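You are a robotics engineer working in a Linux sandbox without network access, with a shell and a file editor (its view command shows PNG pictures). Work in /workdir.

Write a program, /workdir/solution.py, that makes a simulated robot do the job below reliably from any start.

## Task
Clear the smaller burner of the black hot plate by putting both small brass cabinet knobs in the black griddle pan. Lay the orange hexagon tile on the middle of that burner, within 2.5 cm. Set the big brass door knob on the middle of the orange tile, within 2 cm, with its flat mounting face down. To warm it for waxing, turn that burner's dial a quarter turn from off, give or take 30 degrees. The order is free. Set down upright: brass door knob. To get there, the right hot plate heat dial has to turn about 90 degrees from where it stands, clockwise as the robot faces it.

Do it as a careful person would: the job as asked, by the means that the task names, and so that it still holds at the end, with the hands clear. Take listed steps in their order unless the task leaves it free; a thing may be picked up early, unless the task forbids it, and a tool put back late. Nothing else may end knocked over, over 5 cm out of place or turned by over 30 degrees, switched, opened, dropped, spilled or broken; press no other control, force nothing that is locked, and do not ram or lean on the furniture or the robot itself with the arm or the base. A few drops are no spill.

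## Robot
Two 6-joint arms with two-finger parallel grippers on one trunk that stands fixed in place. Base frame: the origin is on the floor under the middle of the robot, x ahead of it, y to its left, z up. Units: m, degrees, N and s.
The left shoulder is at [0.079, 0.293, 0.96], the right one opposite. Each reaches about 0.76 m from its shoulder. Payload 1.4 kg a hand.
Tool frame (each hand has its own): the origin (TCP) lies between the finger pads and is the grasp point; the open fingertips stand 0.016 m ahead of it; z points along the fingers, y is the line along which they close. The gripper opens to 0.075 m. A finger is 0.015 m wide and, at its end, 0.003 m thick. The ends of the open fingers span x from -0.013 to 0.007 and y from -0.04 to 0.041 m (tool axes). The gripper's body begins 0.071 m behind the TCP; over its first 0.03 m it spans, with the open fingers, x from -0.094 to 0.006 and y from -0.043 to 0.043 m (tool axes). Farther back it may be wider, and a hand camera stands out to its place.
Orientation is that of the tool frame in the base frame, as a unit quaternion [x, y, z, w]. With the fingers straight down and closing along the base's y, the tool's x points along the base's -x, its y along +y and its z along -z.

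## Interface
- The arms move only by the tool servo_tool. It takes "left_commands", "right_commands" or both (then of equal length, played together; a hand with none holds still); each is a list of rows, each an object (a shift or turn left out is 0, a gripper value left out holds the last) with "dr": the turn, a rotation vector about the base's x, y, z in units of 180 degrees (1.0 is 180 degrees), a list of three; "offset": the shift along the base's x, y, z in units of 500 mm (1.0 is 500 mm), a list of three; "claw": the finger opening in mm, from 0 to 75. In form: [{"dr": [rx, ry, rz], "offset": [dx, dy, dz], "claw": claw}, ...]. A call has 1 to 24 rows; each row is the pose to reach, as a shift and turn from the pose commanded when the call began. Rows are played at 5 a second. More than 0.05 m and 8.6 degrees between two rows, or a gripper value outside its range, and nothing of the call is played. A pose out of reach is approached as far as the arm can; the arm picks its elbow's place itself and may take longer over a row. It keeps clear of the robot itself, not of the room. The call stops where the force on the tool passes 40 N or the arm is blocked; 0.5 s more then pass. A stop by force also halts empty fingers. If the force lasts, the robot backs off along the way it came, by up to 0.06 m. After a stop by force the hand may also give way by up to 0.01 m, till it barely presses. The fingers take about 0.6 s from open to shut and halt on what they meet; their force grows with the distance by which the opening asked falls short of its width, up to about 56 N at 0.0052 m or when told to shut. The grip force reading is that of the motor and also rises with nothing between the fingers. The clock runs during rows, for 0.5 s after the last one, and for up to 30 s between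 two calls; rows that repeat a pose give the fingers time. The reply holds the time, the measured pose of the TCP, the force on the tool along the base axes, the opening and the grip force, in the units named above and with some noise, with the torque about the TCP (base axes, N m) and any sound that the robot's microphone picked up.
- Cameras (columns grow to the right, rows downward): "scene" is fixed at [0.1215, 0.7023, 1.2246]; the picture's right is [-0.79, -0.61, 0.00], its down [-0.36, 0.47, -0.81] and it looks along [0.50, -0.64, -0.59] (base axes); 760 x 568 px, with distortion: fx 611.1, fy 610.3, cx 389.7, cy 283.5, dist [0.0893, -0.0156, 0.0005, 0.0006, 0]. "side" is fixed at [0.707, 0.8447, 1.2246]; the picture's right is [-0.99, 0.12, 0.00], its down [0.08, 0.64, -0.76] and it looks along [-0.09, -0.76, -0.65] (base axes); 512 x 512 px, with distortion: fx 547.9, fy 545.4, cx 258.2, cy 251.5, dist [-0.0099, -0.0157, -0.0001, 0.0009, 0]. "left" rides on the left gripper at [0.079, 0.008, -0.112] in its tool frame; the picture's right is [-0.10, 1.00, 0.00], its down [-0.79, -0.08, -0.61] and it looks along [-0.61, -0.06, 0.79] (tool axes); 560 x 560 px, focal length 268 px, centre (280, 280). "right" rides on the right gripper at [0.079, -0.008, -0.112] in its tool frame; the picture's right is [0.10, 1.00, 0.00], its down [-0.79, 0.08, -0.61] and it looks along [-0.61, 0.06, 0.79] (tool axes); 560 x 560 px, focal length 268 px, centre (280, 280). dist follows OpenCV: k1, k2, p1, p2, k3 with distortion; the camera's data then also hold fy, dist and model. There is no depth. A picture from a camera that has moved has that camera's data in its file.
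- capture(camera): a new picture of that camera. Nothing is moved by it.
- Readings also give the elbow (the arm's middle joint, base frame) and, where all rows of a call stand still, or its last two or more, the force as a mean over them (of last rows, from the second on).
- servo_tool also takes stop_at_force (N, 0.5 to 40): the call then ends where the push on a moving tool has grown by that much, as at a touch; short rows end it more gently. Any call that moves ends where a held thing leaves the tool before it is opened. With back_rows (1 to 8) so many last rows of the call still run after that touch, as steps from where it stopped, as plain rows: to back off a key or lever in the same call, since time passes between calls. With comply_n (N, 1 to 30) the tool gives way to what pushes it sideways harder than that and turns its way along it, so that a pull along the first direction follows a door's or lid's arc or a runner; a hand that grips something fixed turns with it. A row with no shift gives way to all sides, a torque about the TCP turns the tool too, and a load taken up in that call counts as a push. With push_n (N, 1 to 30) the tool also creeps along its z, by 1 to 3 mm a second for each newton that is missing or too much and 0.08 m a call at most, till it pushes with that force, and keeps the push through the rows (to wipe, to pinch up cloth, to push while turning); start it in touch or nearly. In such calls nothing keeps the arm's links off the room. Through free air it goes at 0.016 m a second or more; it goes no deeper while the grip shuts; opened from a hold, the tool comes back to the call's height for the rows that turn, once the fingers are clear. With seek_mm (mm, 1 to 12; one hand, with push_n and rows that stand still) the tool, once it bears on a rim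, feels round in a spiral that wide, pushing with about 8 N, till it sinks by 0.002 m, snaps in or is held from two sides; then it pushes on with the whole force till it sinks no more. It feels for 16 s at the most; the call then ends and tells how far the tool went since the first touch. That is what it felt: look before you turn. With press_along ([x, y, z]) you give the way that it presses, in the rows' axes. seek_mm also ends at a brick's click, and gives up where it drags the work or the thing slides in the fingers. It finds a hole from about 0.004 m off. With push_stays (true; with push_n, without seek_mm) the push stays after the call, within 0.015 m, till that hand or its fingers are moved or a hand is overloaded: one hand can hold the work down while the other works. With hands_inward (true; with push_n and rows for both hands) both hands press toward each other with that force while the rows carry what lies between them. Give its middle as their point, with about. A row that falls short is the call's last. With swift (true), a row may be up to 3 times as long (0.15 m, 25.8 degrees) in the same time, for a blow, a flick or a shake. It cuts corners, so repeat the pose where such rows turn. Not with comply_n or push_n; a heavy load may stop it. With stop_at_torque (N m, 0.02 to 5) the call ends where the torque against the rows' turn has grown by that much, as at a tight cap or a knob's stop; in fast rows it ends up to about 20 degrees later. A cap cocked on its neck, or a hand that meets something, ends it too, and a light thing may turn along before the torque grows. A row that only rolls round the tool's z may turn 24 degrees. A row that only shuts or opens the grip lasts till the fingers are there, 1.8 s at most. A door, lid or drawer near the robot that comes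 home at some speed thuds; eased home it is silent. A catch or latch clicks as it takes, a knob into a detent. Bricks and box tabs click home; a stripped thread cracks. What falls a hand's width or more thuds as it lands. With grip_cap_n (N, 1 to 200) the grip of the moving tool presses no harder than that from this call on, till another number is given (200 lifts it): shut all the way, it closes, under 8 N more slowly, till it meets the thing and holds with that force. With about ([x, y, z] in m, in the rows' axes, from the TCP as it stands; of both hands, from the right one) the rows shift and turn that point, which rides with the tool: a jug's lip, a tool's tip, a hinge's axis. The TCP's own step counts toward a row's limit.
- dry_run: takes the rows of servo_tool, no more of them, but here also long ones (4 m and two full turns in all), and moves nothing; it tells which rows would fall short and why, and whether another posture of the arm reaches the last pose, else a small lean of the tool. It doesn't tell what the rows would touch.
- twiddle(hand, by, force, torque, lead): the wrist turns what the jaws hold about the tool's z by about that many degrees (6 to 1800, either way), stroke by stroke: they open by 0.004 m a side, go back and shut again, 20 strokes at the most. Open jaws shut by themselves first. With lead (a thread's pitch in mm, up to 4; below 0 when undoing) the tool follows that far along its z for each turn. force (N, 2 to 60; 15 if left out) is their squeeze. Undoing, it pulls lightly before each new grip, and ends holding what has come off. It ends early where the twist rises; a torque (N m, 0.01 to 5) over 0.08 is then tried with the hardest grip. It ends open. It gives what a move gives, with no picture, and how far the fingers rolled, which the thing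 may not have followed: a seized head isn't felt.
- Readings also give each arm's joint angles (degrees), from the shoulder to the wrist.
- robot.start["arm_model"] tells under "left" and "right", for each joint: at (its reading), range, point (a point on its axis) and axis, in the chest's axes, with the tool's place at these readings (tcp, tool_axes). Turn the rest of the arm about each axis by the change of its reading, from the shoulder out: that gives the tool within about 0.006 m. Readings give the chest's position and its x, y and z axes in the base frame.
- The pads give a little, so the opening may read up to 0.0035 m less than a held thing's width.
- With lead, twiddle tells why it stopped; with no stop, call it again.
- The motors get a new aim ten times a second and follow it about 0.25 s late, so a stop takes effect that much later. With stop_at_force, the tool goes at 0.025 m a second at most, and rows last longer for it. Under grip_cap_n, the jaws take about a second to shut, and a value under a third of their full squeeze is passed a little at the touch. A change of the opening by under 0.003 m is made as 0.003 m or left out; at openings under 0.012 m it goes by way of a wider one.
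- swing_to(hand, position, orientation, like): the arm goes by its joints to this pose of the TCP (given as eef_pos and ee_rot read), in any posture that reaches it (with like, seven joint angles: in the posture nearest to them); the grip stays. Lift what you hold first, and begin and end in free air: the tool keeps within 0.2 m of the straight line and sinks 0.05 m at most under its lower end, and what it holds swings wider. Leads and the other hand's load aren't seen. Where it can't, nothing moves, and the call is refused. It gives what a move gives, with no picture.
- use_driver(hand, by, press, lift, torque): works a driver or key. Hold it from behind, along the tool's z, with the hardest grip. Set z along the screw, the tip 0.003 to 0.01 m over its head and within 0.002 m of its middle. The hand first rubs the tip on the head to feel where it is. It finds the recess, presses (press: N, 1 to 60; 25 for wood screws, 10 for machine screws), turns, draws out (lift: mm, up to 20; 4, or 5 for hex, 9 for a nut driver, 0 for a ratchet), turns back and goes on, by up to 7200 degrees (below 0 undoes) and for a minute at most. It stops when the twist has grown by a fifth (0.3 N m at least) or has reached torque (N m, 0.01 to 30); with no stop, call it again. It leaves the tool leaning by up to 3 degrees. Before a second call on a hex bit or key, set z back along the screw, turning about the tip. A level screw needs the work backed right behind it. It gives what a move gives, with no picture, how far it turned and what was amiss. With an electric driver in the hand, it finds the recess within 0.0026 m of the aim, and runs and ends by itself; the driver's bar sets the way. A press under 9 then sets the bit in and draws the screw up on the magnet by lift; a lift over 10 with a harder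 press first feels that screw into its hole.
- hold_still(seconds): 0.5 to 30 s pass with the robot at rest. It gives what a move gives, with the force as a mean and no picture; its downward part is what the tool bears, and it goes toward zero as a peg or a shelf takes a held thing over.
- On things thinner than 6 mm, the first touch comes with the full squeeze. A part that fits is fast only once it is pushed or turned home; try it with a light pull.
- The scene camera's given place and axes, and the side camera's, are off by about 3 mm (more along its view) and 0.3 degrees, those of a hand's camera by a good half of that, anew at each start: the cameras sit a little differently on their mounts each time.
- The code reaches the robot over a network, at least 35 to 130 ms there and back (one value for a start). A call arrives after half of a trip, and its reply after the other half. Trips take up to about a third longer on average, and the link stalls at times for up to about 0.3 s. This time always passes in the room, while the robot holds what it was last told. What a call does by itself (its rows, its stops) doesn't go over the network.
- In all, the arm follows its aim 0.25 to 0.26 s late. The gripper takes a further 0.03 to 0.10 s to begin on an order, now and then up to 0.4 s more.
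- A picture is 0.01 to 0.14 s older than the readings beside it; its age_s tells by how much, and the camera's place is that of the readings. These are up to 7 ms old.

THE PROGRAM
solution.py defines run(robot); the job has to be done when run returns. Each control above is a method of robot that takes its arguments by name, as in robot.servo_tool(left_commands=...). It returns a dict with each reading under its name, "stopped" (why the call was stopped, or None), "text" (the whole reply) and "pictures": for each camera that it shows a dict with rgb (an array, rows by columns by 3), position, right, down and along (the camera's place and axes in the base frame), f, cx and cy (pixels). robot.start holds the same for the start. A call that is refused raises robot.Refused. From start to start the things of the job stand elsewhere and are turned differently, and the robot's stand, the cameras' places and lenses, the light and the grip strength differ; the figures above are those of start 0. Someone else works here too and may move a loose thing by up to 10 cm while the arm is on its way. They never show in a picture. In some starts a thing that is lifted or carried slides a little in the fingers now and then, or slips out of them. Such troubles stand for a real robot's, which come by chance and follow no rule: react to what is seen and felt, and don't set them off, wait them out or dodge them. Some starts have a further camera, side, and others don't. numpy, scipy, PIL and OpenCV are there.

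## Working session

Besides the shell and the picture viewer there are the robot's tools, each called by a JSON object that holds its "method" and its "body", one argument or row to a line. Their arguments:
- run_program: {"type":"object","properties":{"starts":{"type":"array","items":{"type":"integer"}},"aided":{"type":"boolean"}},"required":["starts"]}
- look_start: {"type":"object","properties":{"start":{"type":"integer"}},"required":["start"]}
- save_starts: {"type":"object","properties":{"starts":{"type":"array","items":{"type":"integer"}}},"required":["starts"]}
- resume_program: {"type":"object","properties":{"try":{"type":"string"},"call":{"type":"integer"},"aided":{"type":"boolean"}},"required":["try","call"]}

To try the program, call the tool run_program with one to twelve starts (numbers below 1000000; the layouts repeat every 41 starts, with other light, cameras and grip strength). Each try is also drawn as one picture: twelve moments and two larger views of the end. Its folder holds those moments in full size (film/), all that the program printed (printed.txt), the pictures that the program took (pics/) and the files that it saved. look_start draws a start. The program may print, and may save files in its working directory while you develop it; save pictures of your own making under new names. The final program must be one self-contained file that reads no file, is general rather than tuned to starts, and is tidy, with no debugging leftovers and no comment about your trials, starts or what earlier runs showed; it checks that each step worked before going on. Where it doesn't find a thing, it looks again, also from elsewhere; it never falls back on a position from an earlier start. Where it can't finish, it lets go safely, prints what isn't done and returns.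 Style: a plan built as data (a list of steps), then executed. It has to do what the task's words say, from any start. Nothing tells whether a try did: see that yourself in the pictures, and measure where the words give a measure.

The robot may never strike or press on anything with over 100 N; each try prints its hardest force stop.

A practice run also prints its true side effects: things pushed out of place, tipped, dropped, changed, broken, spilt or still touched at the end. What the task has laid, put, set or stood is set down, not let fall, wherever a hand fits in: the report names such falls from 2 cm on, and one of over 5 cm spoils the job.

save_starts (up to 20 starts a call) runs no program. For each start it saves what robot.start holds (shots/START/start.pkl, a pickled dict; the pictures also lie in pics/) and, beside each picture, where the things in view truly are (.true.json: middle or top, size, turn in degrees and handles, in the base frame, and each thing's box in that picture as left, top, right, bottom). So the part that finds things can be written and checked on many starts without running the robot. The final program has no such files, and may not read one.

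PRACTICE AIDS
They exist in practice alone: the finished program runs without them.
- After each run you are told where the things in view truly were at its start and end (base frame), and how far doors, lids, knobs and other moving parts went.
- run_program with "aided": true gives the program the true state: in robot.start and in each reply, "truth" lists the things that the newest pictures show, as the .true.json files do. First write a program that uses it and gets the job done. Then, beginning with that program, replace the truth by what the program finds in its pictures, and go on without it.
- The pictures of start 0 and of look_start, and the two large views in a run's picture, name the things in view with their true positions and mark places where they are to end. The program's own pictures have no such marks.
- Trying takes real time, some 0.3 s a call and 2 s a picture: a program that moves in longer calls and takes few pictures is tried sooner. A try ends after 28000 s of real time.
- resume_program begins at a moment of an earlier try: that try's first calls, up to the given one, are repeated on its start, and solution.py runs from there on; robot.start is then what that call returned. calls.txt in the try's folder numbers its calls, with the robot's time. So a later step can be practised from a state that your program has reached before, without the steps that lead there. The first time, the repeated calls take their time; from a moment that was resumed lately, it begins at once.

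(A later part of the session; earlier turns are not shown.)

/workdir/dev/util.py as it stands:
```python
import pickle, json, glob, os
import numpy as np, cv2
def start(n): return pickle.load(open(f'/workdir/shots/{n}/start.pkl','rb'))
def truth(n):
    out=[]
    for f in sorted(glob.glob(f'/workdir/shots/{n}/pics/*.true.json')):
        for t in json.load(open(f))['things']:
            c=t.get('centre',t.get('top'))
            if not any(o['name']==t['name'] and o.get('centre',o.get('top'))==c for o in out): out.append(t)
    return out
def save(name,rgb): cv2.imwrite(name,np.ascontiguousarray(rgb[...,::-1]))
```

View /workdir/dev/m0.png

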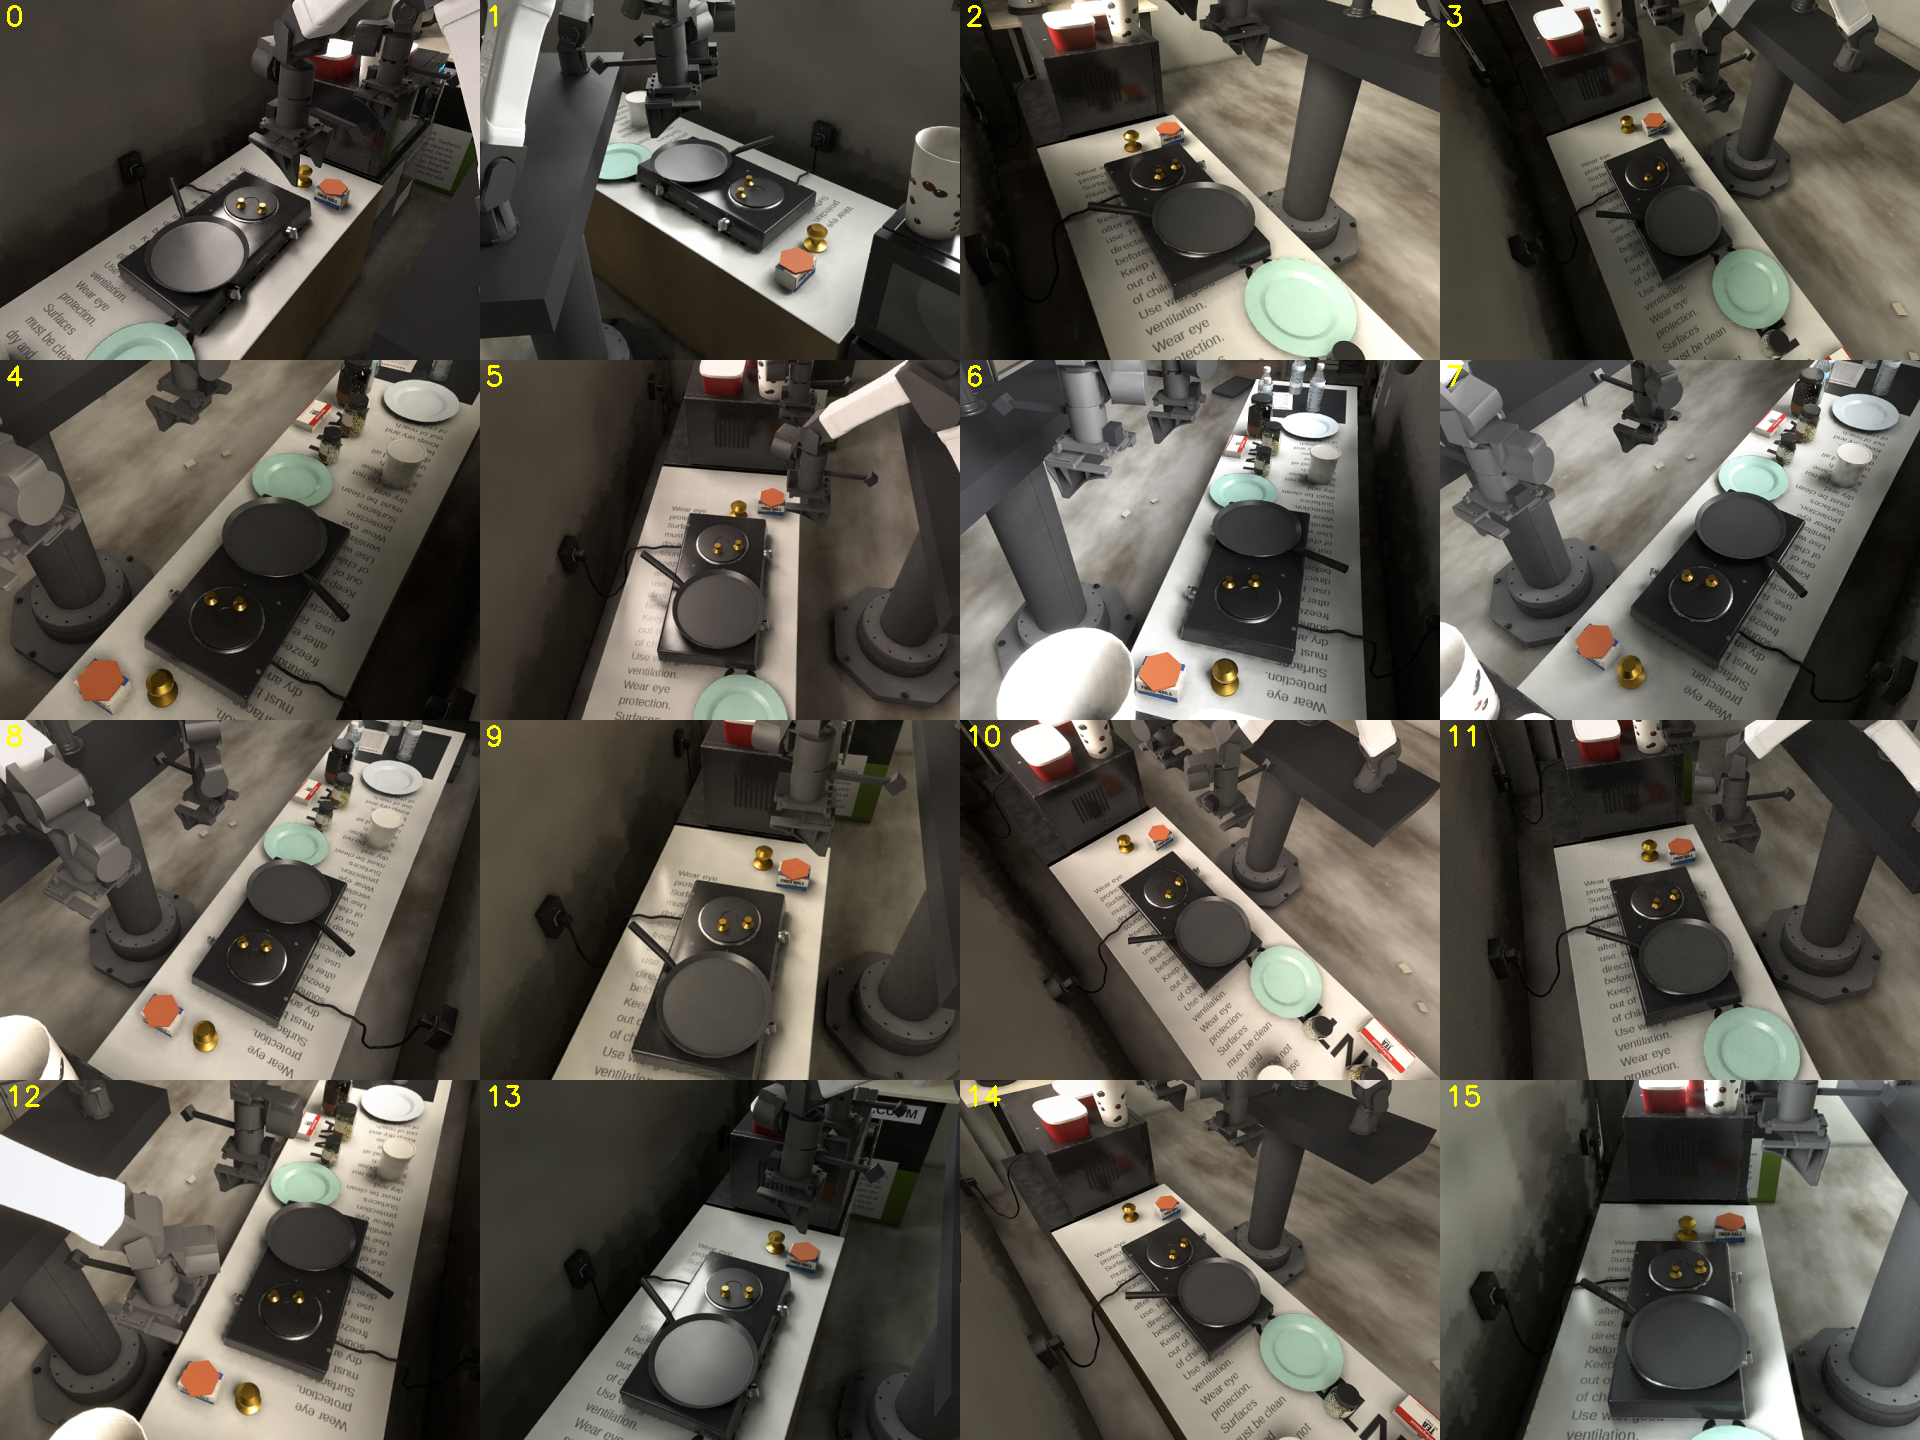

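```bash
cd /workdir/dev; python3 -c "
from util import *
def g(T,n): return [t for t in T if t['name']==n]
for n in range(60):
    s=start(n)
    T=truth(n)
    rp=g(T,'right plate')
    if not rp: print(n,'no plate',[t['name'] for t in T]); continue
    hp=rp[0]; c=np.array(hp['top'][:2]); a=np.radians(hp['yaw']+90)
    R=np.array([[np.cos(a),-np.sin(a)],[np.sin(a),np.cos(a)]])
    loc=lambda p: np.round(R.T@(np.array(p[:2])-c),3).tolist()
    o=[]
    for nm in ['cabinet knob','brass door knob','hexagon floor tile']:
        for t in g(T,nm): o.append(loc(t['centre']))
    print(n,len(s['pictures']),hp['top'],hp['yaw']+90,*o, [t['centre'] for t in g(T,'brass door knob')])
print(set(t['name'] for n in range(60) for t in truth(n)))
"

```

```text
0 4 [0.64, 0.015, 0.515] 0.0 [-0.05, 0.015] [0.01, 0.035] [-0.021, -0.263] [-0.14, -0.235] [[0.619, -0.248, 0.472]]
1 4 [0.513, 0.251, 0.515] 45.0 [-0.05, 0.015] [0.01, 0.035] [-0.01, -0.211] [-0.14, -0.235] [[0.655, 0.095, 0.472]]
2 4 [0.59, -0.035, 0.515] 0.0 [-0.05, 0.015] [0.01, 0.035] [-0.011, -0.259] [-0.14, -0.235] [[0.579, -0.294, 0.472]]
3 4 [0.64, 0.115, 0.515] 0.0 [-0.05, 0.015] [0.01, 0.035] [-0.041, -0.293] [-0.14, -0.235] [[0.599, -0.178, 0.472]]
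4 4 [0.59, -0.035, 0.515] 0.0 [-0.05, 0.015] [0.01, 0.035] [-0.041, -0.179] [-0.14, -0.235] [[0.549, -0.214, 0.472]]
5 4 [0.64, 0.015, 0.515] 0.0 [-0.05, 0.015] [0.01, 0.035] [-0.032, -0.184] [-0.14, -0.235] [[0.608, -0.169, 0.472]]
6 4 [0.64, -0.085, 0.515] 0.0 [-0.05, 0.015] [0.01, 0.035] [-0.011, -0.197] [-0.14, -0.235] [[0.629, -0.282, 0.472]]
7 4 [0.64, 0.015, 0.515] 0.0 [-0.05, 0.015] [0.01, 0.035] [-0.037, -0.24] [-0.14, -0.235] [[0.603, -0.225, 0.472]]
8 4 [0.59, -0.135, 0.515] 0.0 [-0.05, 0.015] [0.01, 0.035] [-0.021, -0.228] [-0.14, -0.235] [[0.569, -0.363, 0.472]]
9 4 [0.54, 0.115, 0.515] 0.0 [-0.05, 0.015] [0.01, 0.035] [-0.042, -0.291] [-0.14, -0.235] [[0.498, -0.176, 0.472]]
10 4 [0.59, 0.015, 0.515] 0.0 [-0.05, 0.015] [0.01, 0.035] [-0.011, -0.301] [-0.14, -0.235] [[0.579, -0.286, 0.472]]
11 4 [0.64, 0.015, 0.515] 0.0 [-0.05, 0.015] [0.01, 0.035] [-0.039, -0.275] [-0.14, -0.235] [[0.601, -0.26, 0.472]]
12 4 [0.59, 0.165, 0.515] 0.0 [-0.05, 0.015] [0.01, 0.035] [-0.025, -0.228] [-0.14, -0.235] [[0.565, -0.063, 0.472]]
13 4 [0.59, 0.065, 0.515] 0.0 [-0.05, 0.015] [0.01, 0.035] [-0.04, -0.276] [-0.14, -0.235] [[0.55, -0.211, 0.472]]
14 4 [0.59, 0.065, 0.515] 0.0 [-0.05, 0.015] [0.01, 0.035] [-0.006, -0.303] [-0.14, -0.235] [[0.584, -0.238, 0.472]]
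15 4 [0.59, 0.015, 0.515] 0.0 [-0.05, 0.015] [0.01, 0.035] [-0.013, -0.235] [-0.14, -0.235] [[0.577, -0.22, 0.472]]
16 4 [0.59, -0.035, 0.515] 0.0 [-0.05, 0.015] [0.01, 0.035] [-0.036, -0.248] [-0.14, -0.235] [[0.554, -0.283, 0.472]]
17 4 [0.64, 0.015, 0.515] 0.0 [-0.05, 0.015] [0.01, 0.035] [-0.022, -0.274] [-0.14, -0.235] [[0.618, -0.259, 0.472]]
18 4 [0.64, -0.035, 0.515] 0.0 [-0.05, 0.015] [0.01, 0.035] [-0.008, -0.246] [-0.14, -0.235] [[0.632, -0.281, 0.472]]
19 4 [0.64, 0.015, 0.515] 0.0 [-0.05, 0.015] [0.01, 0.035] [-0.032, -0.206] [-0.14, -0.235] [[0.608, -0.191, 0.472]]
20 4 [0.69, 0.065, 0.515] 0.0 [-0.05, 0.015] [0.01, 0.035] [-0.003, -0.254] [-0.14, -0.235] [[0.687, -0.189, 0.472]]
21 4 [0.64, -0.035, 0.515] 0.0 [-0.05, 0.015] [0.01, 0.035] [-0.046, -0.235] [-0.14, -0.235] [[0.594, -0.27, 0.472]]
22 4 [0.59, -0.035, 0.515] 0.0 [-0.05, 0.015] [0.01, 0.035] [-0.025, -0.275] [-0.14, -0.235] [[0.565, -0.31, 0.472]]
23 4 [0.64, -0.085, 0.515] 0.0 [-0.05, 0.015] [0.01, 0.035] [-0.002, -0.246] [-0.14, -0.235] [[0.638, -0.331, 0.472]]
24 4 [0.59, 0.165, 0.515] 0.0 [-0.05, 0.015] [0.01, 0.035] [-0.017, -0.254] [-0.14, -0.235] [[0.573, -0.089, 0.472]]
25 4 [0.64, 0.115, 0.515] 0.0 [-0.05, 0.015] [0.01, 0.035] [-0.017, -0.265] [-0.14, -0.235] [[0.623, -0.15, 0.472]]
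26 4 [0.59, 0.065, 0.515] 0.0 [-0.05, 0.015] [0.01, 0.035] [-0.004, -0.278] [-0.14, -0.235] [[0.586, -0.213, 0.472]]
27 4 [0.64, 0.015, 0.515] 0.0 [-0.05, 0.015] [0.01, 0.035] [-0.023, -0.228] [-0.14, -0.235] [[0.617, -0.213, 0.472]]
28 4 [0.463, -0.442, 0.515] -45.0 [-0.05, 0.015] [0.01, 0.035] [0.001, -0.3] [-0.14, -0.235] [[0.252, -0.655, 0.472]]
29 4 [0.59, -0.035, 0.515] 0.0 [-0.05, 0.015] [0.01, 0.035] [-0.03, -0.205] [-0.14, -0.235] [[0.56, -0.24, 0.472]]
30 4 [0.59, -0.035, 0.515] 0.0 [-0.05, 0.015] [0.01, 0.035] [-0.023, -0.202] [-0.14, -0.235] [[0.567, -0.237, 0.472]]
31 4 [0.64, -0.085, 0.515] 0.0 [-0.05, 0.015] [0.01, 0.035] [-0.037, -0.241] [-0.14, -0.235] [[0.603, -0.326, 0.472]]
32 4 [0.64, 0.015, 0.515] 0.0 [-0.05, 0.015] [0.01, 0.035] [-0.005, -0.258] [-0.14, -0.235] [[0.635, -0.243, 0.472]]
33 4 [0.59, -0.035, 0.515] 0.0 [-0.05, 0.015] [0.01, 0.035] [-0.016, -0.266] [-0.14, -0.235] [[0.574, -0.301, 0.472]]
34 4 [0.54, -0.085, 0.515] 0.0 [-0.05, 0.015] [0.01, 0.035] [-0.009, -0.267] [-0.14, -0.235] [[0.531, -0.352, 0.472]]
35 4 [0.64, -0.035, 0.515] 0.0 [-0.05, 0.015] [0.01, 0.035] [-0.006, -0.202] [-0.14, -0.235] [[0.634, -0.237, 0.472]]
36 4 [0.534, -0.442, 0.515] -45.0 [-0.05, 0.015] [0.01, 0.035] [-0.019, -0.207] [-0.14, -0.235] [[0.374, -0.575, 0.472]]
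37 4 [0.59, -0.035, 0.515] 0.0 [-0.05, 0.015] [0.01, 0.035] [-0.031, -0.221] [-0.14, -0.235] [[0.559, -0.256, 0.472]]
38 4 [0.59, 0.065, 0.515] 0.0 [-0.05, 0.015] [0.01, 0.035] [-0.015, -0.193] [-0.14, -0.235] [[0.575, -0.128, 0.472]]
39 4 [0.59, 0.165, 0.515] 0.0 [-0.05, 0.015] [0.01, 0.035] [-0.034, -0.246] [-0.14, -0.235] [[0.556, -0.081, 0.472]]
40 4 [0.59, -0.035, 0.515] 0.0 [-0.05, 0.015] [0.01, 0.035] [-0.034, -0.28] [-0.14, -0.235] [[0.556, -0.315, 0.472]]
41 4 [0.64, 0.015, 0.515] 0.0 [-0.05, 0.015] [0.01, 0.035] [-0.021, -0.263] [-0.14, -0.235] [[0.619, -0.248, 0.472]]
42 4 [0.513, 0.251, 0.515] 45.0 [-0.05, 0.015] [0.01, 0.035] [-0.01, -0.211] [-0.14, -0.235] [[0.655, 0.095, 0.472]]
43 4 [0.59, -0.035, 0.515] 0.0 [-0.05, 0.015] [0.01, 0.035] [-0.011, -0.259] [-0.14, -0.235] [[0.579, -0.294, 0.472]]
44 4 [0.64, 0.115, 0.515] 0.0 [-0.05, 0.015] [0.01, 0.035] [-0.041, -0.293] [-0.14, -0.235] [[0.599, -0.178, 0.472]]
45 4 [0.59, -0.035, 0.515] 0.0 [-0.05, 0.015] [0.01, 0.035] [-0.041, -0.179] [-0.14, -0.235] [[0.549, -0.214, 0.472]]
46 4 [0.64, 0.015, 0.515] 0.0 [-0.05, 0.015] [0.01, 0.035] [-0.032, -0.184] [-0.14, -0.235] [[0.608, -0.169, 0.472]]
47 4 [0.64, -0.085, 0.515] 0.0 [-0.05, 0.015] [0.01, 0.035] [-0.011, -0.197] [-0.14, -0.235] [[0.629, -0.282, 0.472]]
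48 4 [0.64, 0.015, 0.515] 0.0 [-0.05, 0.015] [0.01, 0.035] [-0.037, -0.24] [-0.14, -0.235] [[0.603, -0.225, 0.472]]
49 4 [0.59, -0.135, 0.515] 0.0 [-0.05, 0.015] [0.01, 0.035] [-0.021, -0.228] [-0.14, -0.235] [[0.569, -0.363, 0.472]]
50 4 [0.54, 0.115, 0.515] 0.0 [-0.05, 0.015] [0.01, 0.035] [-0.042, -0.291] [-0.14, -0.235] [[0.498, -0.176, 0.472]]
51 4 [0.59, 0.015, 0.515] 0.0 [-0.05, 0.015] [0.01, 0.035] [-0.011, -0.301] [-0.14, -0.235] [[0.579, -0.286, 0.472]]
52 4 [0.64, 0.015, 0.515] 0.0 [-0.05, 0.015] [0.01, 0.035] [-0.039, -0.275] [-0.14, -0.235] [[0.601, -0.26, 0.472]]
53 4 [0.59, 0.165, 0.515] 0.0 [-0.05, 0.015] [0.01, 0.035] [-0.025, -0.228] [-0.14, -0.235] [[0.565, -0.063, 0.472]]
54 4 [0.59, 0.065, 0.515] 0.0 [-0.05, 0.015] [0.01, 0.035] [-0.04, -0.276] [-0.14, -0.235] [[0.55, -0.211, 0.472]]
55 4 [0.59, 0.065, 0.515] 0.0 [-0.05, 0.015] [0.01, 0.035] [-0.006, -0.303] [-0.14, -0.235] [[0.584, -0.238, 0.472]]
56 4 [0.59, 0.015, 0.515] 0.0 [-0.05, 0.015] [0.01, 0.035] [-0.013, -0.235] [-0.14, -0.235] [[0.577, -0.22, 0.472]]
57 4 [0.59, -0.035, 0.515] 0.0 [-0.05, 0.015] [0.01, 0.035] [-0.036, -0.248] [-0.14, -0.235] [[0.554, -0.283, 0.472]]
58 4 [0.64, 0.015, 0.515] 0.0 [-0.05, 0.015] [0.01, 0.035] [-0.022, -0.274] [-0.14, -0.235] [[0.618, -0.259, 0.472]]
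59 4 [0.64, -0.035, 0.515] 0.0 [-0.05, 0.015] [0.01, 0.035] [-0.008, -0.246] [-0.14, -0.235] [[0.632, -0.281, 0.472]]
{'brass door knob', 'plate', 'cabinet knob', 'takeout box', 'hexagon floor tile', 'finish nail box', 'hot plate', 'right plate', 'microwave door', 'creamer jar', 'sugar jar lid', 'soda cup', 'creamer jar lid', 'left hot plate heat dial', 'right hot plate heat dial', 'griddle pan', 'sugar jar'}
```

View /workdir/dev/m1.png

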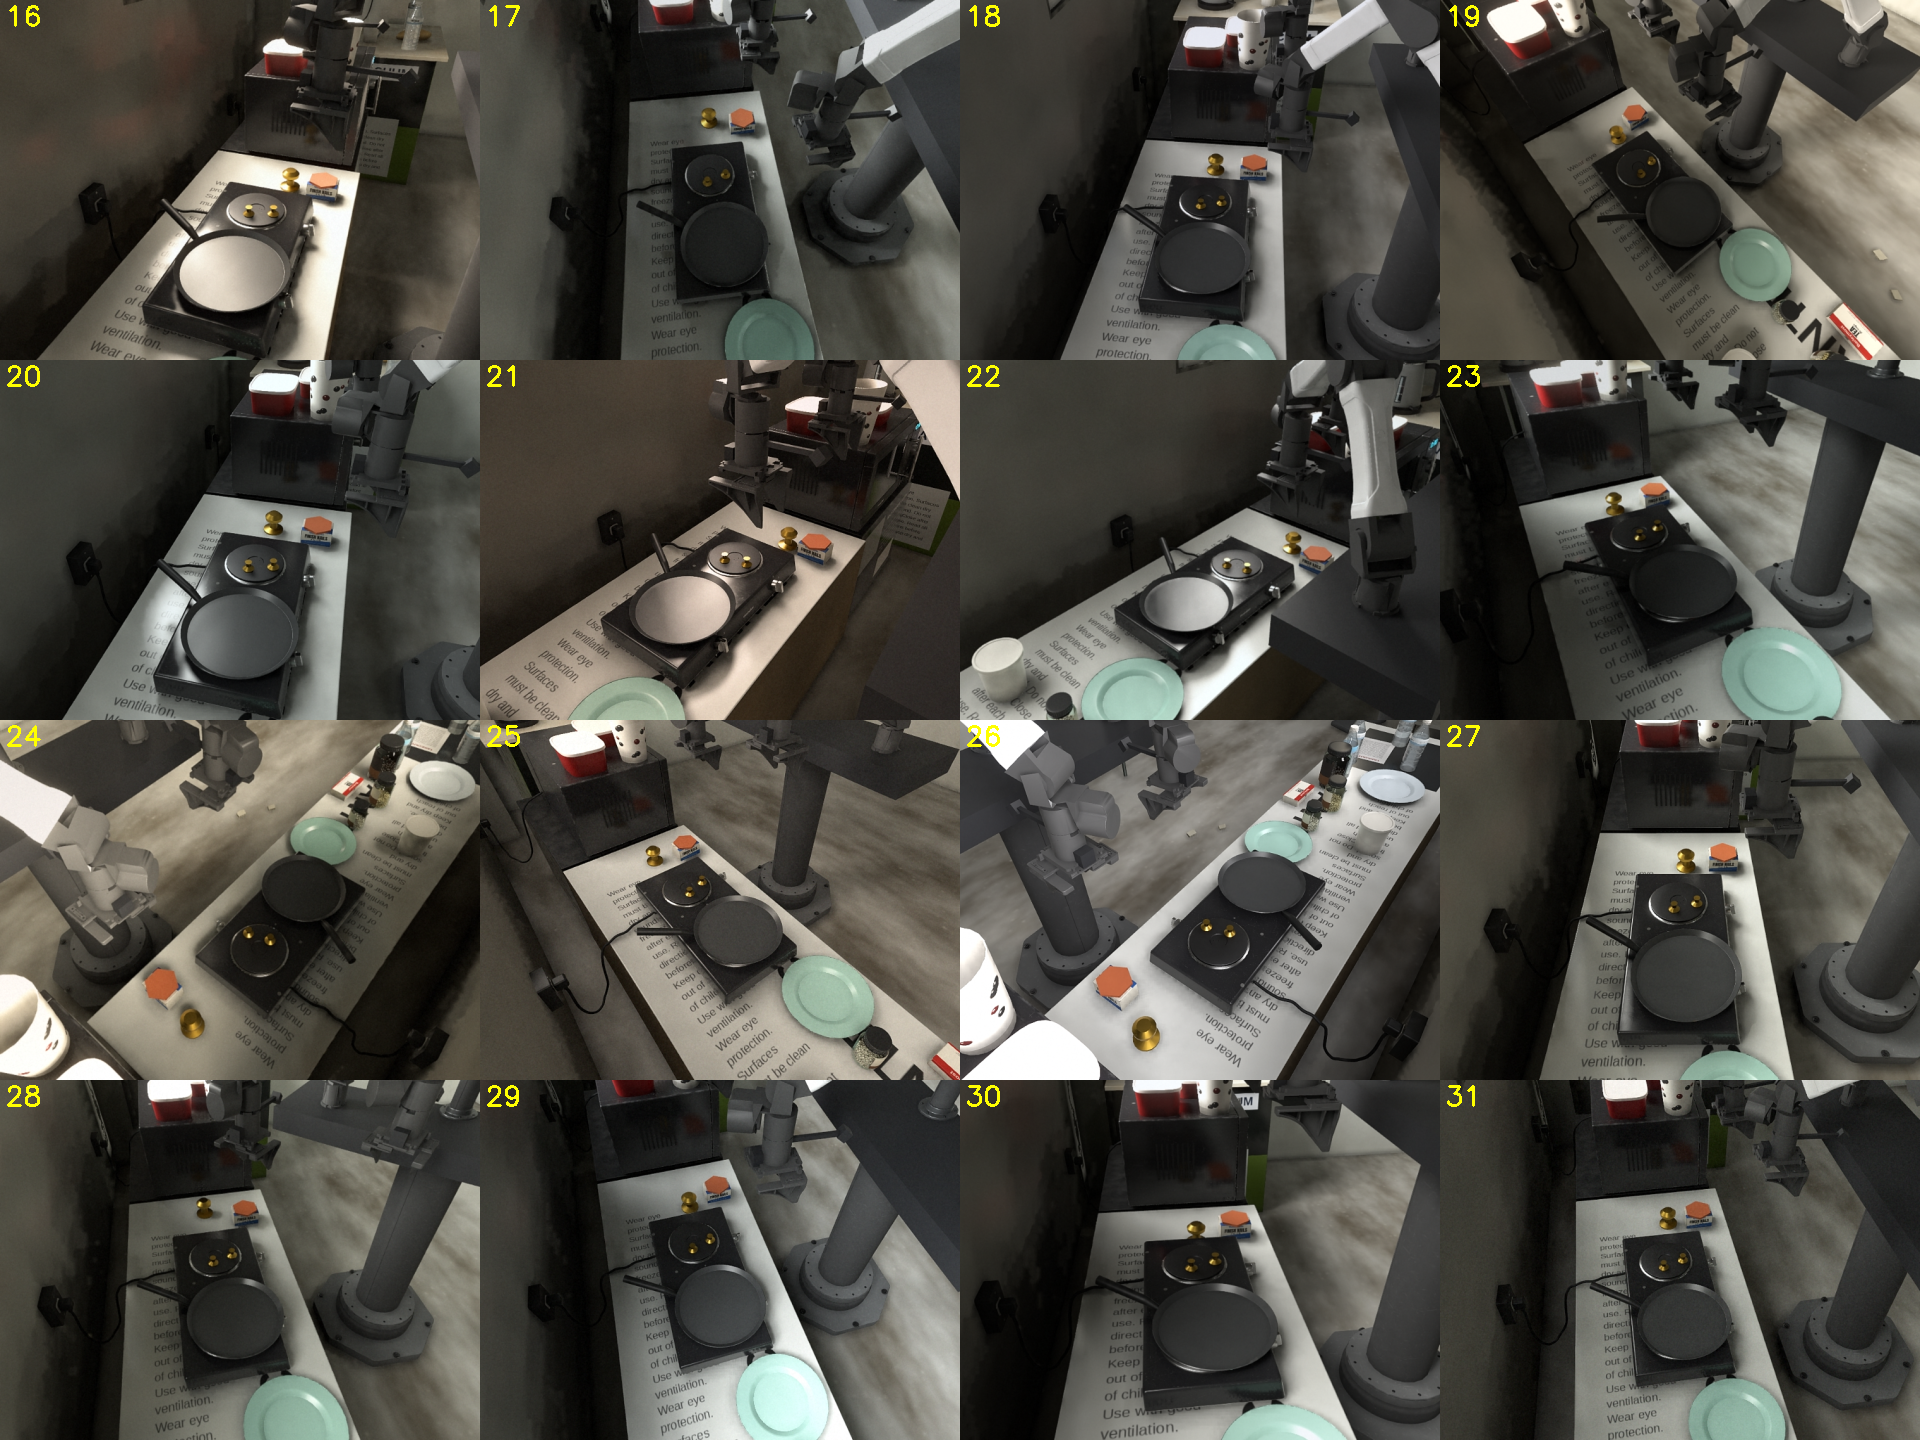

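```bash
cd /workdir/dev; cat > crops.py <<'E'
from util import *
import sys
def crops(name,out,N=24,size=300,pad=1.0):
    L=[]
    for n in range(60):
        s=start(n)
        for cam in s['pictures']:
            f=f'/workdir/shots/{n}/pics/000_{cam}.true.json'
            for t in json.load(open(f))['things']:
                if t['name']==name and 'box' in t:
                    b=t['box']; L.append(((b[2]-b[0])*(b[3]-b[1]),n,cam,b,s['pictures'][cam]['rgb']))
    L.sort(key=lambda x:-x[0]); ims=[]
    for a,n,cam,b,im in L[:N]:
        c=((b[0]+b[2])/2,(b[1]+b[3])/2); r=max(b[2]-b[0],b[3]-b[1])*pad
        k=size/(2*r); M=np.array([[k,0,size/2-k*c[0]],[0,k,size/2-k*c[1]]])
        o=cv2.warpAffine(im,M,(size,size),flags=cv2.INTER_CUBIC)
        o=(255*(o/255.)**0.7).astype(np.uint8)
        cv2.putText(o,f'{n} {cam}',(3,15),0,0.5,(255,255,0),1); ims.append(o)
    save(out,np.vstack([np.hstack(ims[i*6:i*6+6]) for i in range(N//6)]))
crops('right hot plate heat dial','c1.png',18)
crops('brass door knob','c2.png',12,pad=.7)
crops('cabinet knob','c3.png',6)
crops('hexagon floor tile','c4.png',12)
a=[cv2.imread(f'c{i}.png') for i in (2,3,4)]; cv2.imwrite('c2.png',np.vstack(a))
E
python3 crops.py
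```

```text
(no output)
```

View /workdir/dev/c1.png

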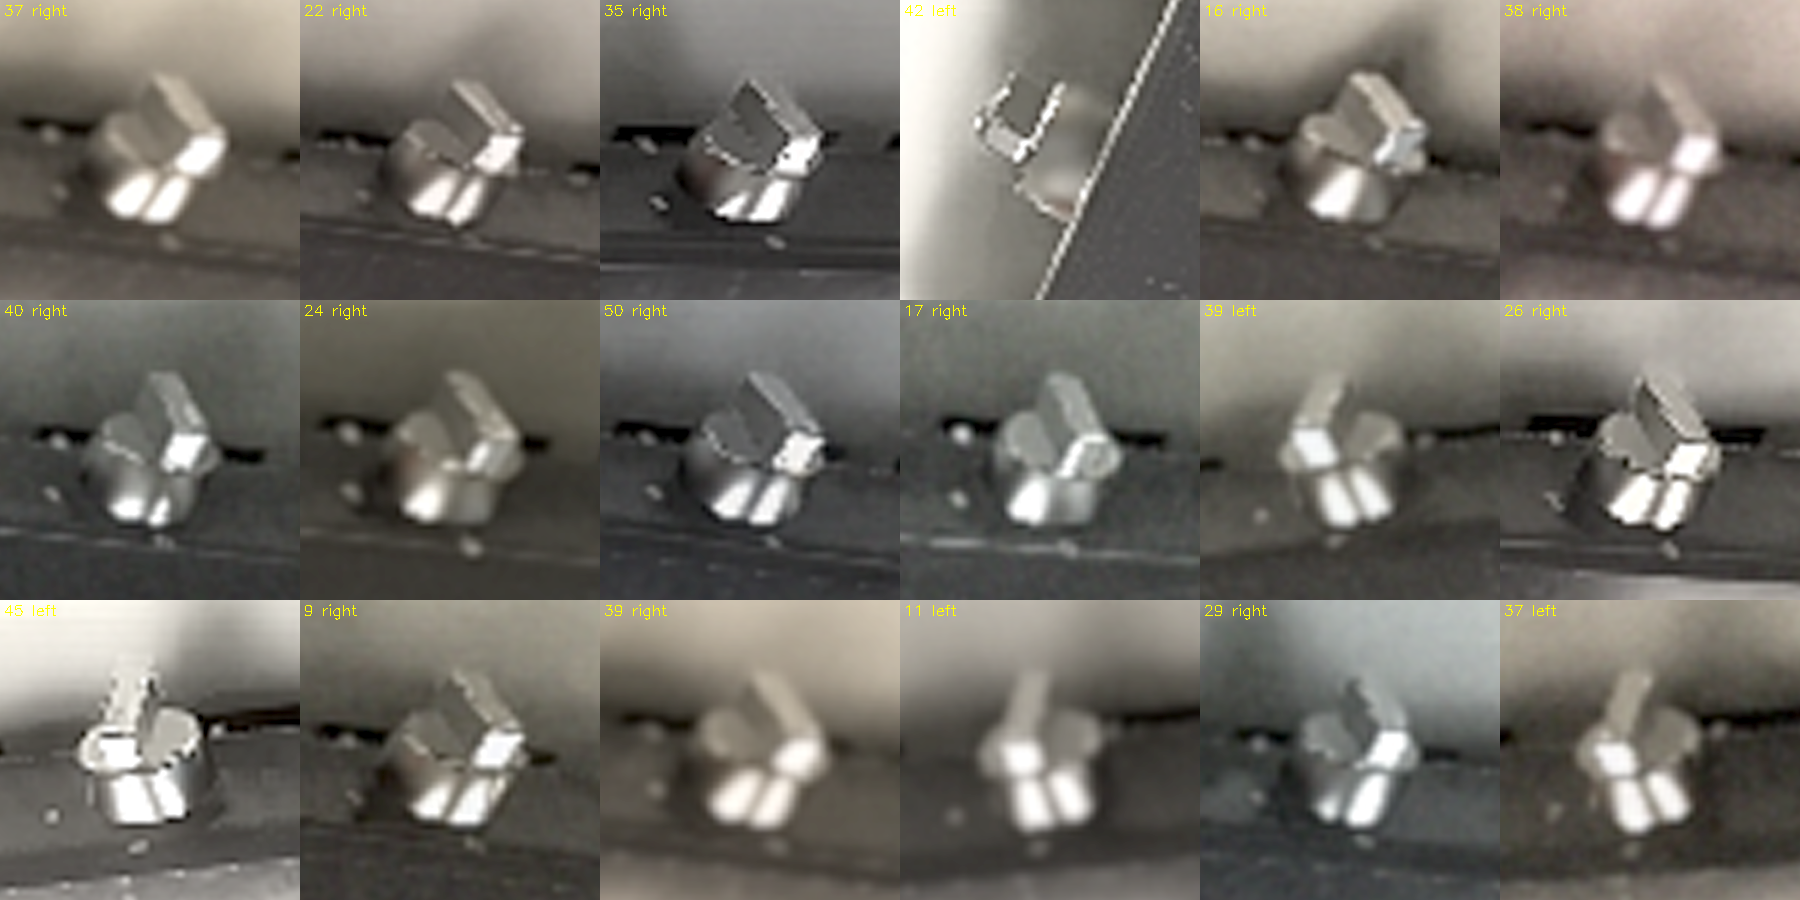

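View /workdir/dev/c2.png

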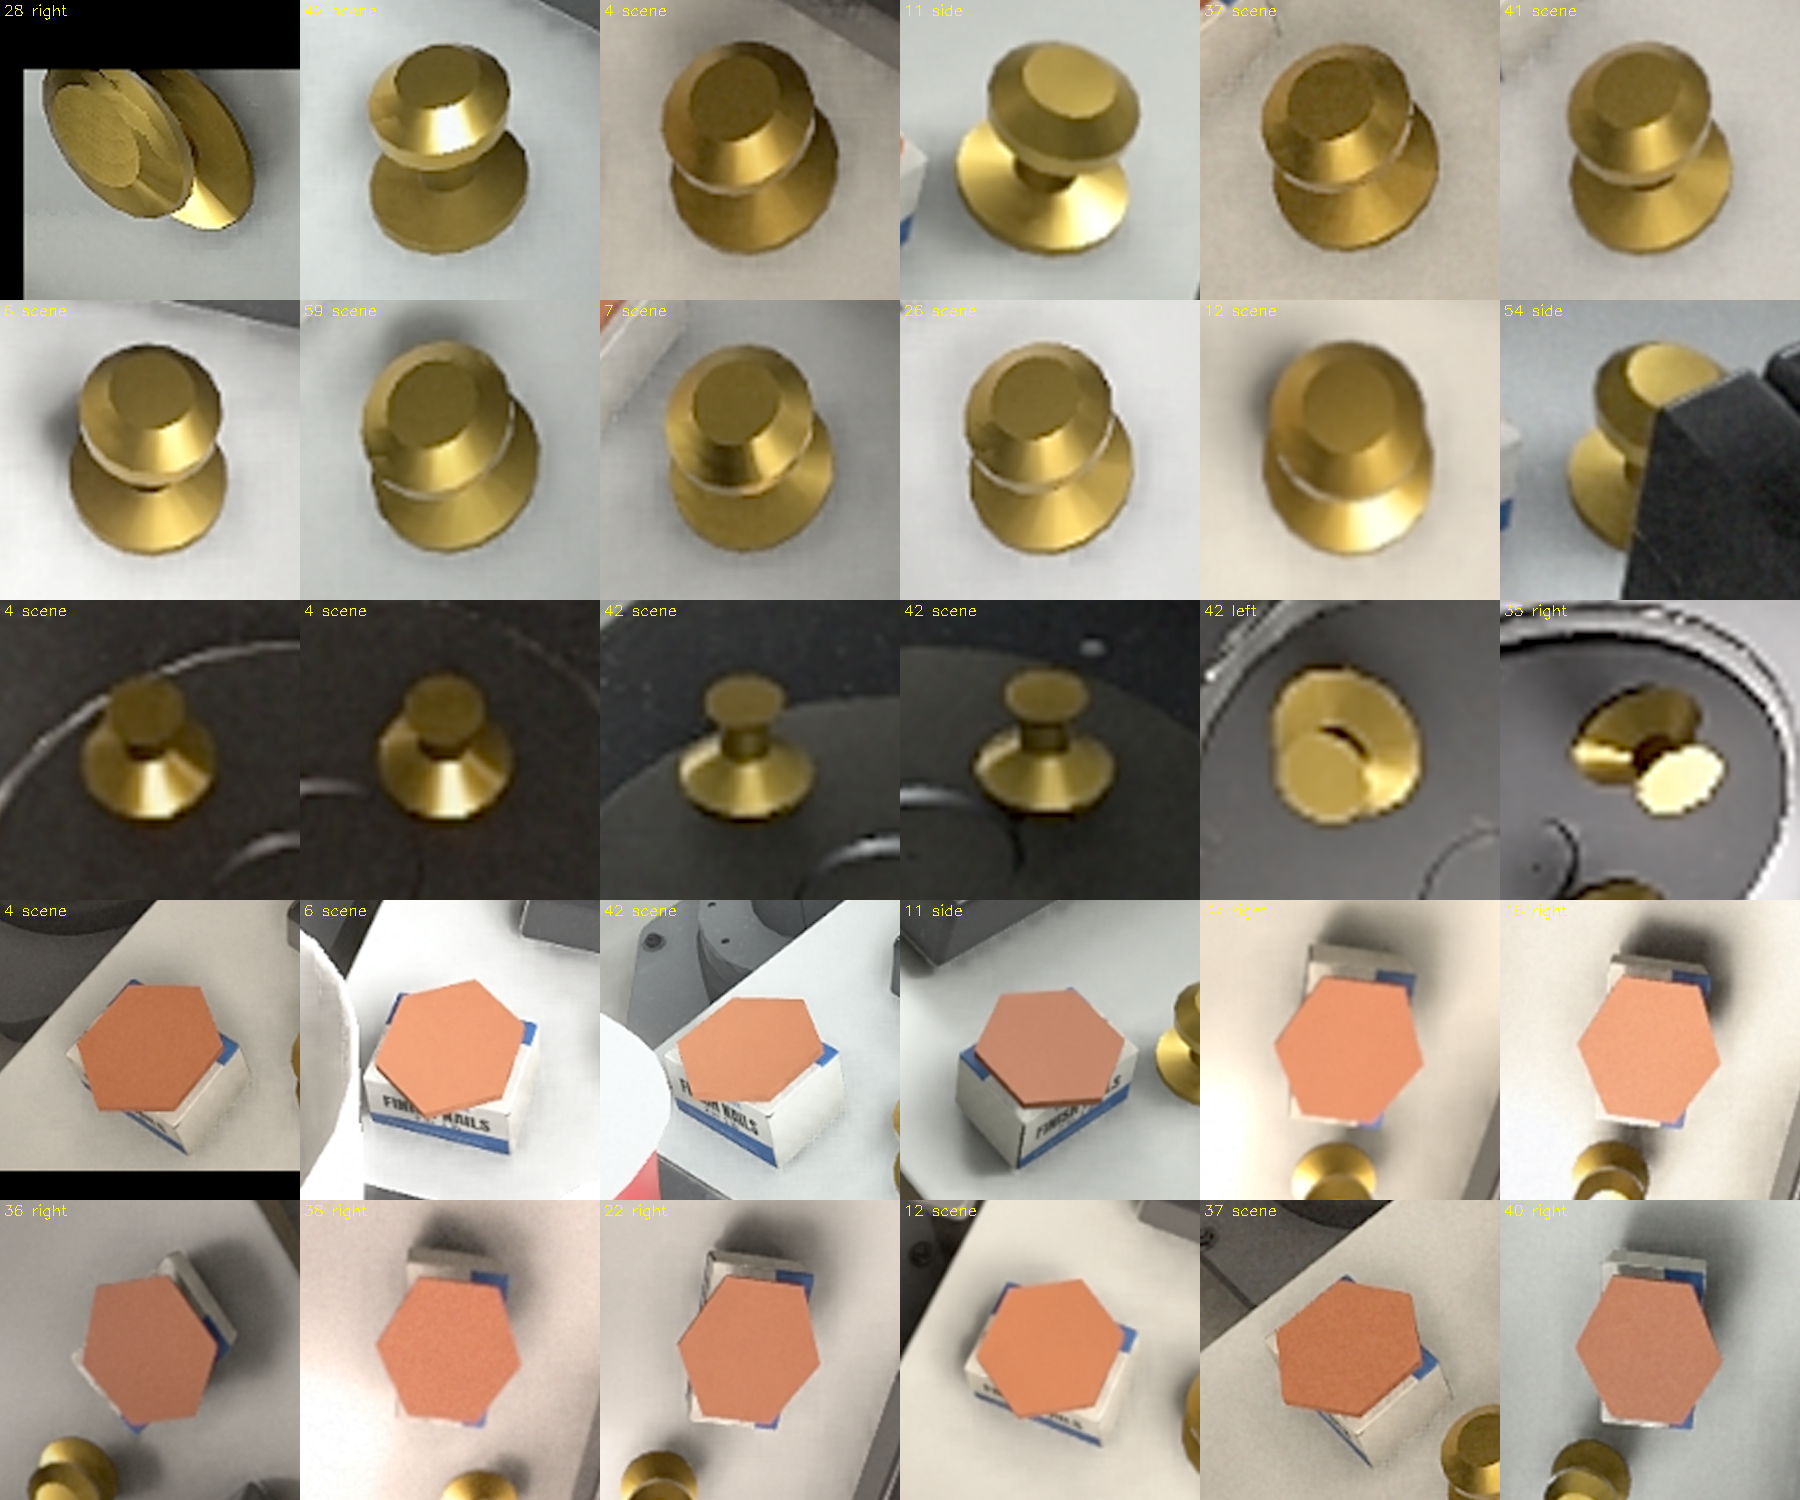

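```bash
cd /workdir/dev; cat > reach.py <<'E'
from util import *
def g(T,n): return [t for t in T if t['name']==n]
def D(p,side):
    b=np.array([0.06,0.3*side]); r=np.linalg.norm(np.array(p[:2])-b)-0.02
    dz=0.96-p[2]
    # J2 limit 28 deg below horizontal
    d=np.hypot(r,dz); 
    if np.degrees(np.arctan2(dz,r))>28:
        e=0.264*np.array([np.cos(np.radians(28)),np.sin(np.radians(28))])
        return 0.4966-np.linalg.norm(np.array([r,dz])-e)
    return 0.7606-d
print('margin mm (L,R): knob1 knob2 | tilepick tileplace | doorpick doorplace | dial | pan near')
for n in range(41):
    T=truth(n); hp=g(T,'right plate')[0]; c=np.array(hp['top']); a=np.radians(hp['yaw']+90)
    R=np.array([[np.cos(a),-np.sin(a),0],[np.sin(a),np.cos(a),0],[0,0,1]])
    W=lambda *p: c+R@np.array(p)
    dk=np.array(g(T,'brass door knob')[0]['centre'])+[0,0,0.012]
    P=[W(-.05,.015,.018),W(.01,.035,.018),W(-.14,-.235,-.022),W(0,0,.005),dk,W(0,0,.007+.044),W(-.141,0,-.036),W(-.07,.22,.026)]
    print('%2d'%n,np.round(c[:2],2),int(np.degrees(a)),' | '.join('%4d %4d'%(1000*D(p,1),1000*D(p,-1)) for p in P))
E
python3 reach.py; python3 -c "
from util import *
a=[]
for n,cam,b in [(9,'scene',(380,0,760,260)),(5,'scene',(400,0,760,260)),(1,'scene',(130,0,490,260)),(0,'scene',(370,20,730,280)),(24,'scene',(0,130,360,390)),(6,'scene',(60,0,420,260))]:
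    im=start(n)['pictures'][cam]['rgb'][b[1]:b[3],b[0]:b[0]+360]
    a.append(cv2.resize((255*(im/255.)**.6).astype(np.uint8),(630,455),interpolation=cv2.INTER_CUBIC))
save('c1.png',np.vstack([np.hstack(a[:3]),np.hstack(a[3:])]))
"
```

```text
margin mm (L,R): knob1 knob2 | tilepick tileplace | doorpick doorplace | dial | pan near
 0 [0.64 0.02] 0   39   17 |    4  -31 |  -51  102 |   -7  -18 | -139   28 |   19    8 |   48   38 |  102  -71
 1 [0.51 0.25] 45  153  -15 |  142  -66 |    3   13 |  121  -61 |  -18  -83 |  159  -36 |  116   17 |  201  -40
 2 [ 0.59 -0.04] 0   53   68 |   22   22 |  -59  126 |    7   32 | -144   55 |   35   62 |   54   78 |  127  -12
 3 [0.64 0.12] 0   67  -28 |   29  -78 |    2   87 |   20  -61 |  -88   34 |   50  -36 |   75   -4 |  104 -137
 4 [ 0.59 -0.04] 0   53   68 |   22   22 |  -59  126 |    7   32 |  -79   68 |   35   62 |   54   78 |  127  -12
 5 [0.64 0.02] 0   39   17 |    4  -31 |  -51  102 |   -7  -18 |  -89   27 |   19    8 |   48   38 |  102  -71
 6 [ 0.64 -0.08] 0    0   52 |  -31    4 | -115  105 |  -47   13 | -165   23 |  -22   42 |    9   68 |   87  -14
 7 [0.64 0.02] 0   39   17 |    4  -31 |  -51  102 |   -7  -18 | -116   37 |   19    8 |   48   38 |  102  -71
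 8 [ 0.59 -0.14] 0    6   97 |  -20   53 | -128  124 |  -39   59 | -184   59 |  -13   91 |   10  101 |  106   41
 9 [0.54 0.12] 0  128   29 |   97  -15 |   49  129 |   86    1 |  -31   90 |  120   29 |  115   41 |  161  -86
10 [0.59 0.02] 0   71   48 |   39    2 |  -28  124 |   25   14 | -139   55 |   55   43 |   72   62 |  133  -43
11 [0.64 0.02] 0   39   17 |    4  -31 |  -51  102 |   -7  -18 | -135   40 |   19    8 |   48   38 |  102  -71
12 [0.59 0.16] 0  108  -25 |   72  -73 |   50   99 |   65  -54 |  -13   30 |   97  -29 |  105   -5 |  131 -147
13 [0.59 0.06] 0   87   26 |   53  -20 |    1  118 |   42   -5 |  -78   67 |   72   21 |   86   42 |  136  -76
14 [0.59 0.06] 0   87   26 |   53  -20 |    1  118 |   42   -5 | -113   50 |   72   21 |   86   42 |  136  -76
15 [0.59 0.02] 0   71   48 |   39    2 |  -28  124 |   25   14 |  -98   52 |   55   43 |   72   62 |  133  -43
16 [ 0.59 -0.04] 0   53   68 |   22   22 |  -59  126 |    7   32 | -123   69 |   35   62 |   54   78 |  127  -12
17 [0.64 0.02] 0   39   17 |    4  -31 |  -51  102 |   -7  -18 | -145   29 |   19    8 |   48   38 |  102  -71
18 [ 0.64 -0.04] 0   21   36 |  -12  -12 |  -82  105 |  -26   -1 | -166   21 |    0   26 |   30   55 |   96  -42
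19 [0.64 0.02] 0   39   17 |    4  -31 |  -51  102 |   -7  -18 | -100   30 |   19    8 |   48   38 |  102  -71
20 [0.69 0.06] 0   20  -37 |  -19  -89 |  -50   69 |  -28  -73 | -149  -24 |   -2  -49 |   36   -8 |   70 -133
21 [ 0.64 -0.04] 0   21   36 |  -12  -12 |  -82  105 |  -26   -1 | -137   45 |    0   26 |   30   55 |   96  -42
22 [ 0.59 -0.04] 0   53   68 |   22   22 |  -59  126 |    7   32 | -147   63 |   35   62 |   54   78 |  127  -12
23 [ 0.64 -0.08] 0    0   52 |  -31    4 | -115  105 |  -47   13 | -201   16 |  -22   42 |    9   68 |   87  -14
24 [0.59 0.16] 0  108  -25 |   72  -73 |   50   99 |   65  -54 |  -29   33 |   97  -29 |  105   -5 |  131 -147
25 [0.64 0.12] 0   67  -28 |   29  -78 |    2   87 |   20  -61 |  -88   14 |   50  -36 |   75   -4 |  104 -137
26 [0.59 0.06] 0   87   26 |   53  -20 |    1  118 |   42   -5 |  -99   46 |   72   21 |   86   42 |  136  -76
27 [0.64 0.02] 0   39   17 |    4  -31 |  -51  102 |   -7  -18 | -118   27 |   19    8 |   48   38 |  102  -71
28 [ 0.46 -0.44] -45 -121  163 | -168  133 | -166  153 | -173  135 | -305  113 | -153  175 |  -83  135 |  -72  103
29 [ 0.59 -0.04] 0   53   68 |   22   22 |  -59  126 |    7   32 | -100   64 |   35   62 |   54   78 |  127  -12
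30 [ 0.59 -0.04] 0   53   68 |   22   22 |  -59  126 |    7   32 | -103   60 |   35   62 |   54   78 |  127  -12
31 [ 0.64 -0.08] 0    0   52 |  -31    4 | -115  105 |  -47   13 | -178   40 |  -22   42 |    9   68 |   87  -14
32 [0.64 0.02] 0   39   17 |    4  -31 |  -51  102 |   -7  -18 | -146   17 |   19    8 |   48   38 |  102  -71
33 [ 0.59 -0.04] 0   53   68 |   22   22 |  -59  126 |    7   32 | -146   58 |   35   62 |   54   78 |  127  -12
34 [ 0.54 -0.08] 0   60  113 |   34   72 |  -72  142 |   15   79 | -157   81 |   44  112 |   54  109 |  146   42
35 [ 0.64 -0.04] 0   21   36 |  -12  -12 |  -82  105 |  -26   -1 | -142   17 |    0   26 |   30   55 |   96  -42
36 [ 0.53 -0.44] -45 -153  129 | -202   92 | -179  150 | -205   98 | -266  108 | -185  134 | -109  118 | -116   53
37 [ 0.59 -0.04] 0   53   68 |   22   22 |  -59  126 |    7   32 | -110   66 |   35   62 |   54   78 |  127  -12
38 [0.59 0.06] 0   87   26 |   53  -20 |    1  118 |   42   -5 |  -48   40 |   72   21 |   86   42 |  136  -76
39 [0.59 0.16] 0  108  -25 |   72  -73 |   50   99 |   65  -54 |  -15   41 |   97  -29 |  105   -5 |  131 -147
40 [ 0.59 -0.04] 0   53   68 |   22   22 |  -59  126 |    7   32 | -145   68 |   35   62 |   54   78 |  127  -12
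```

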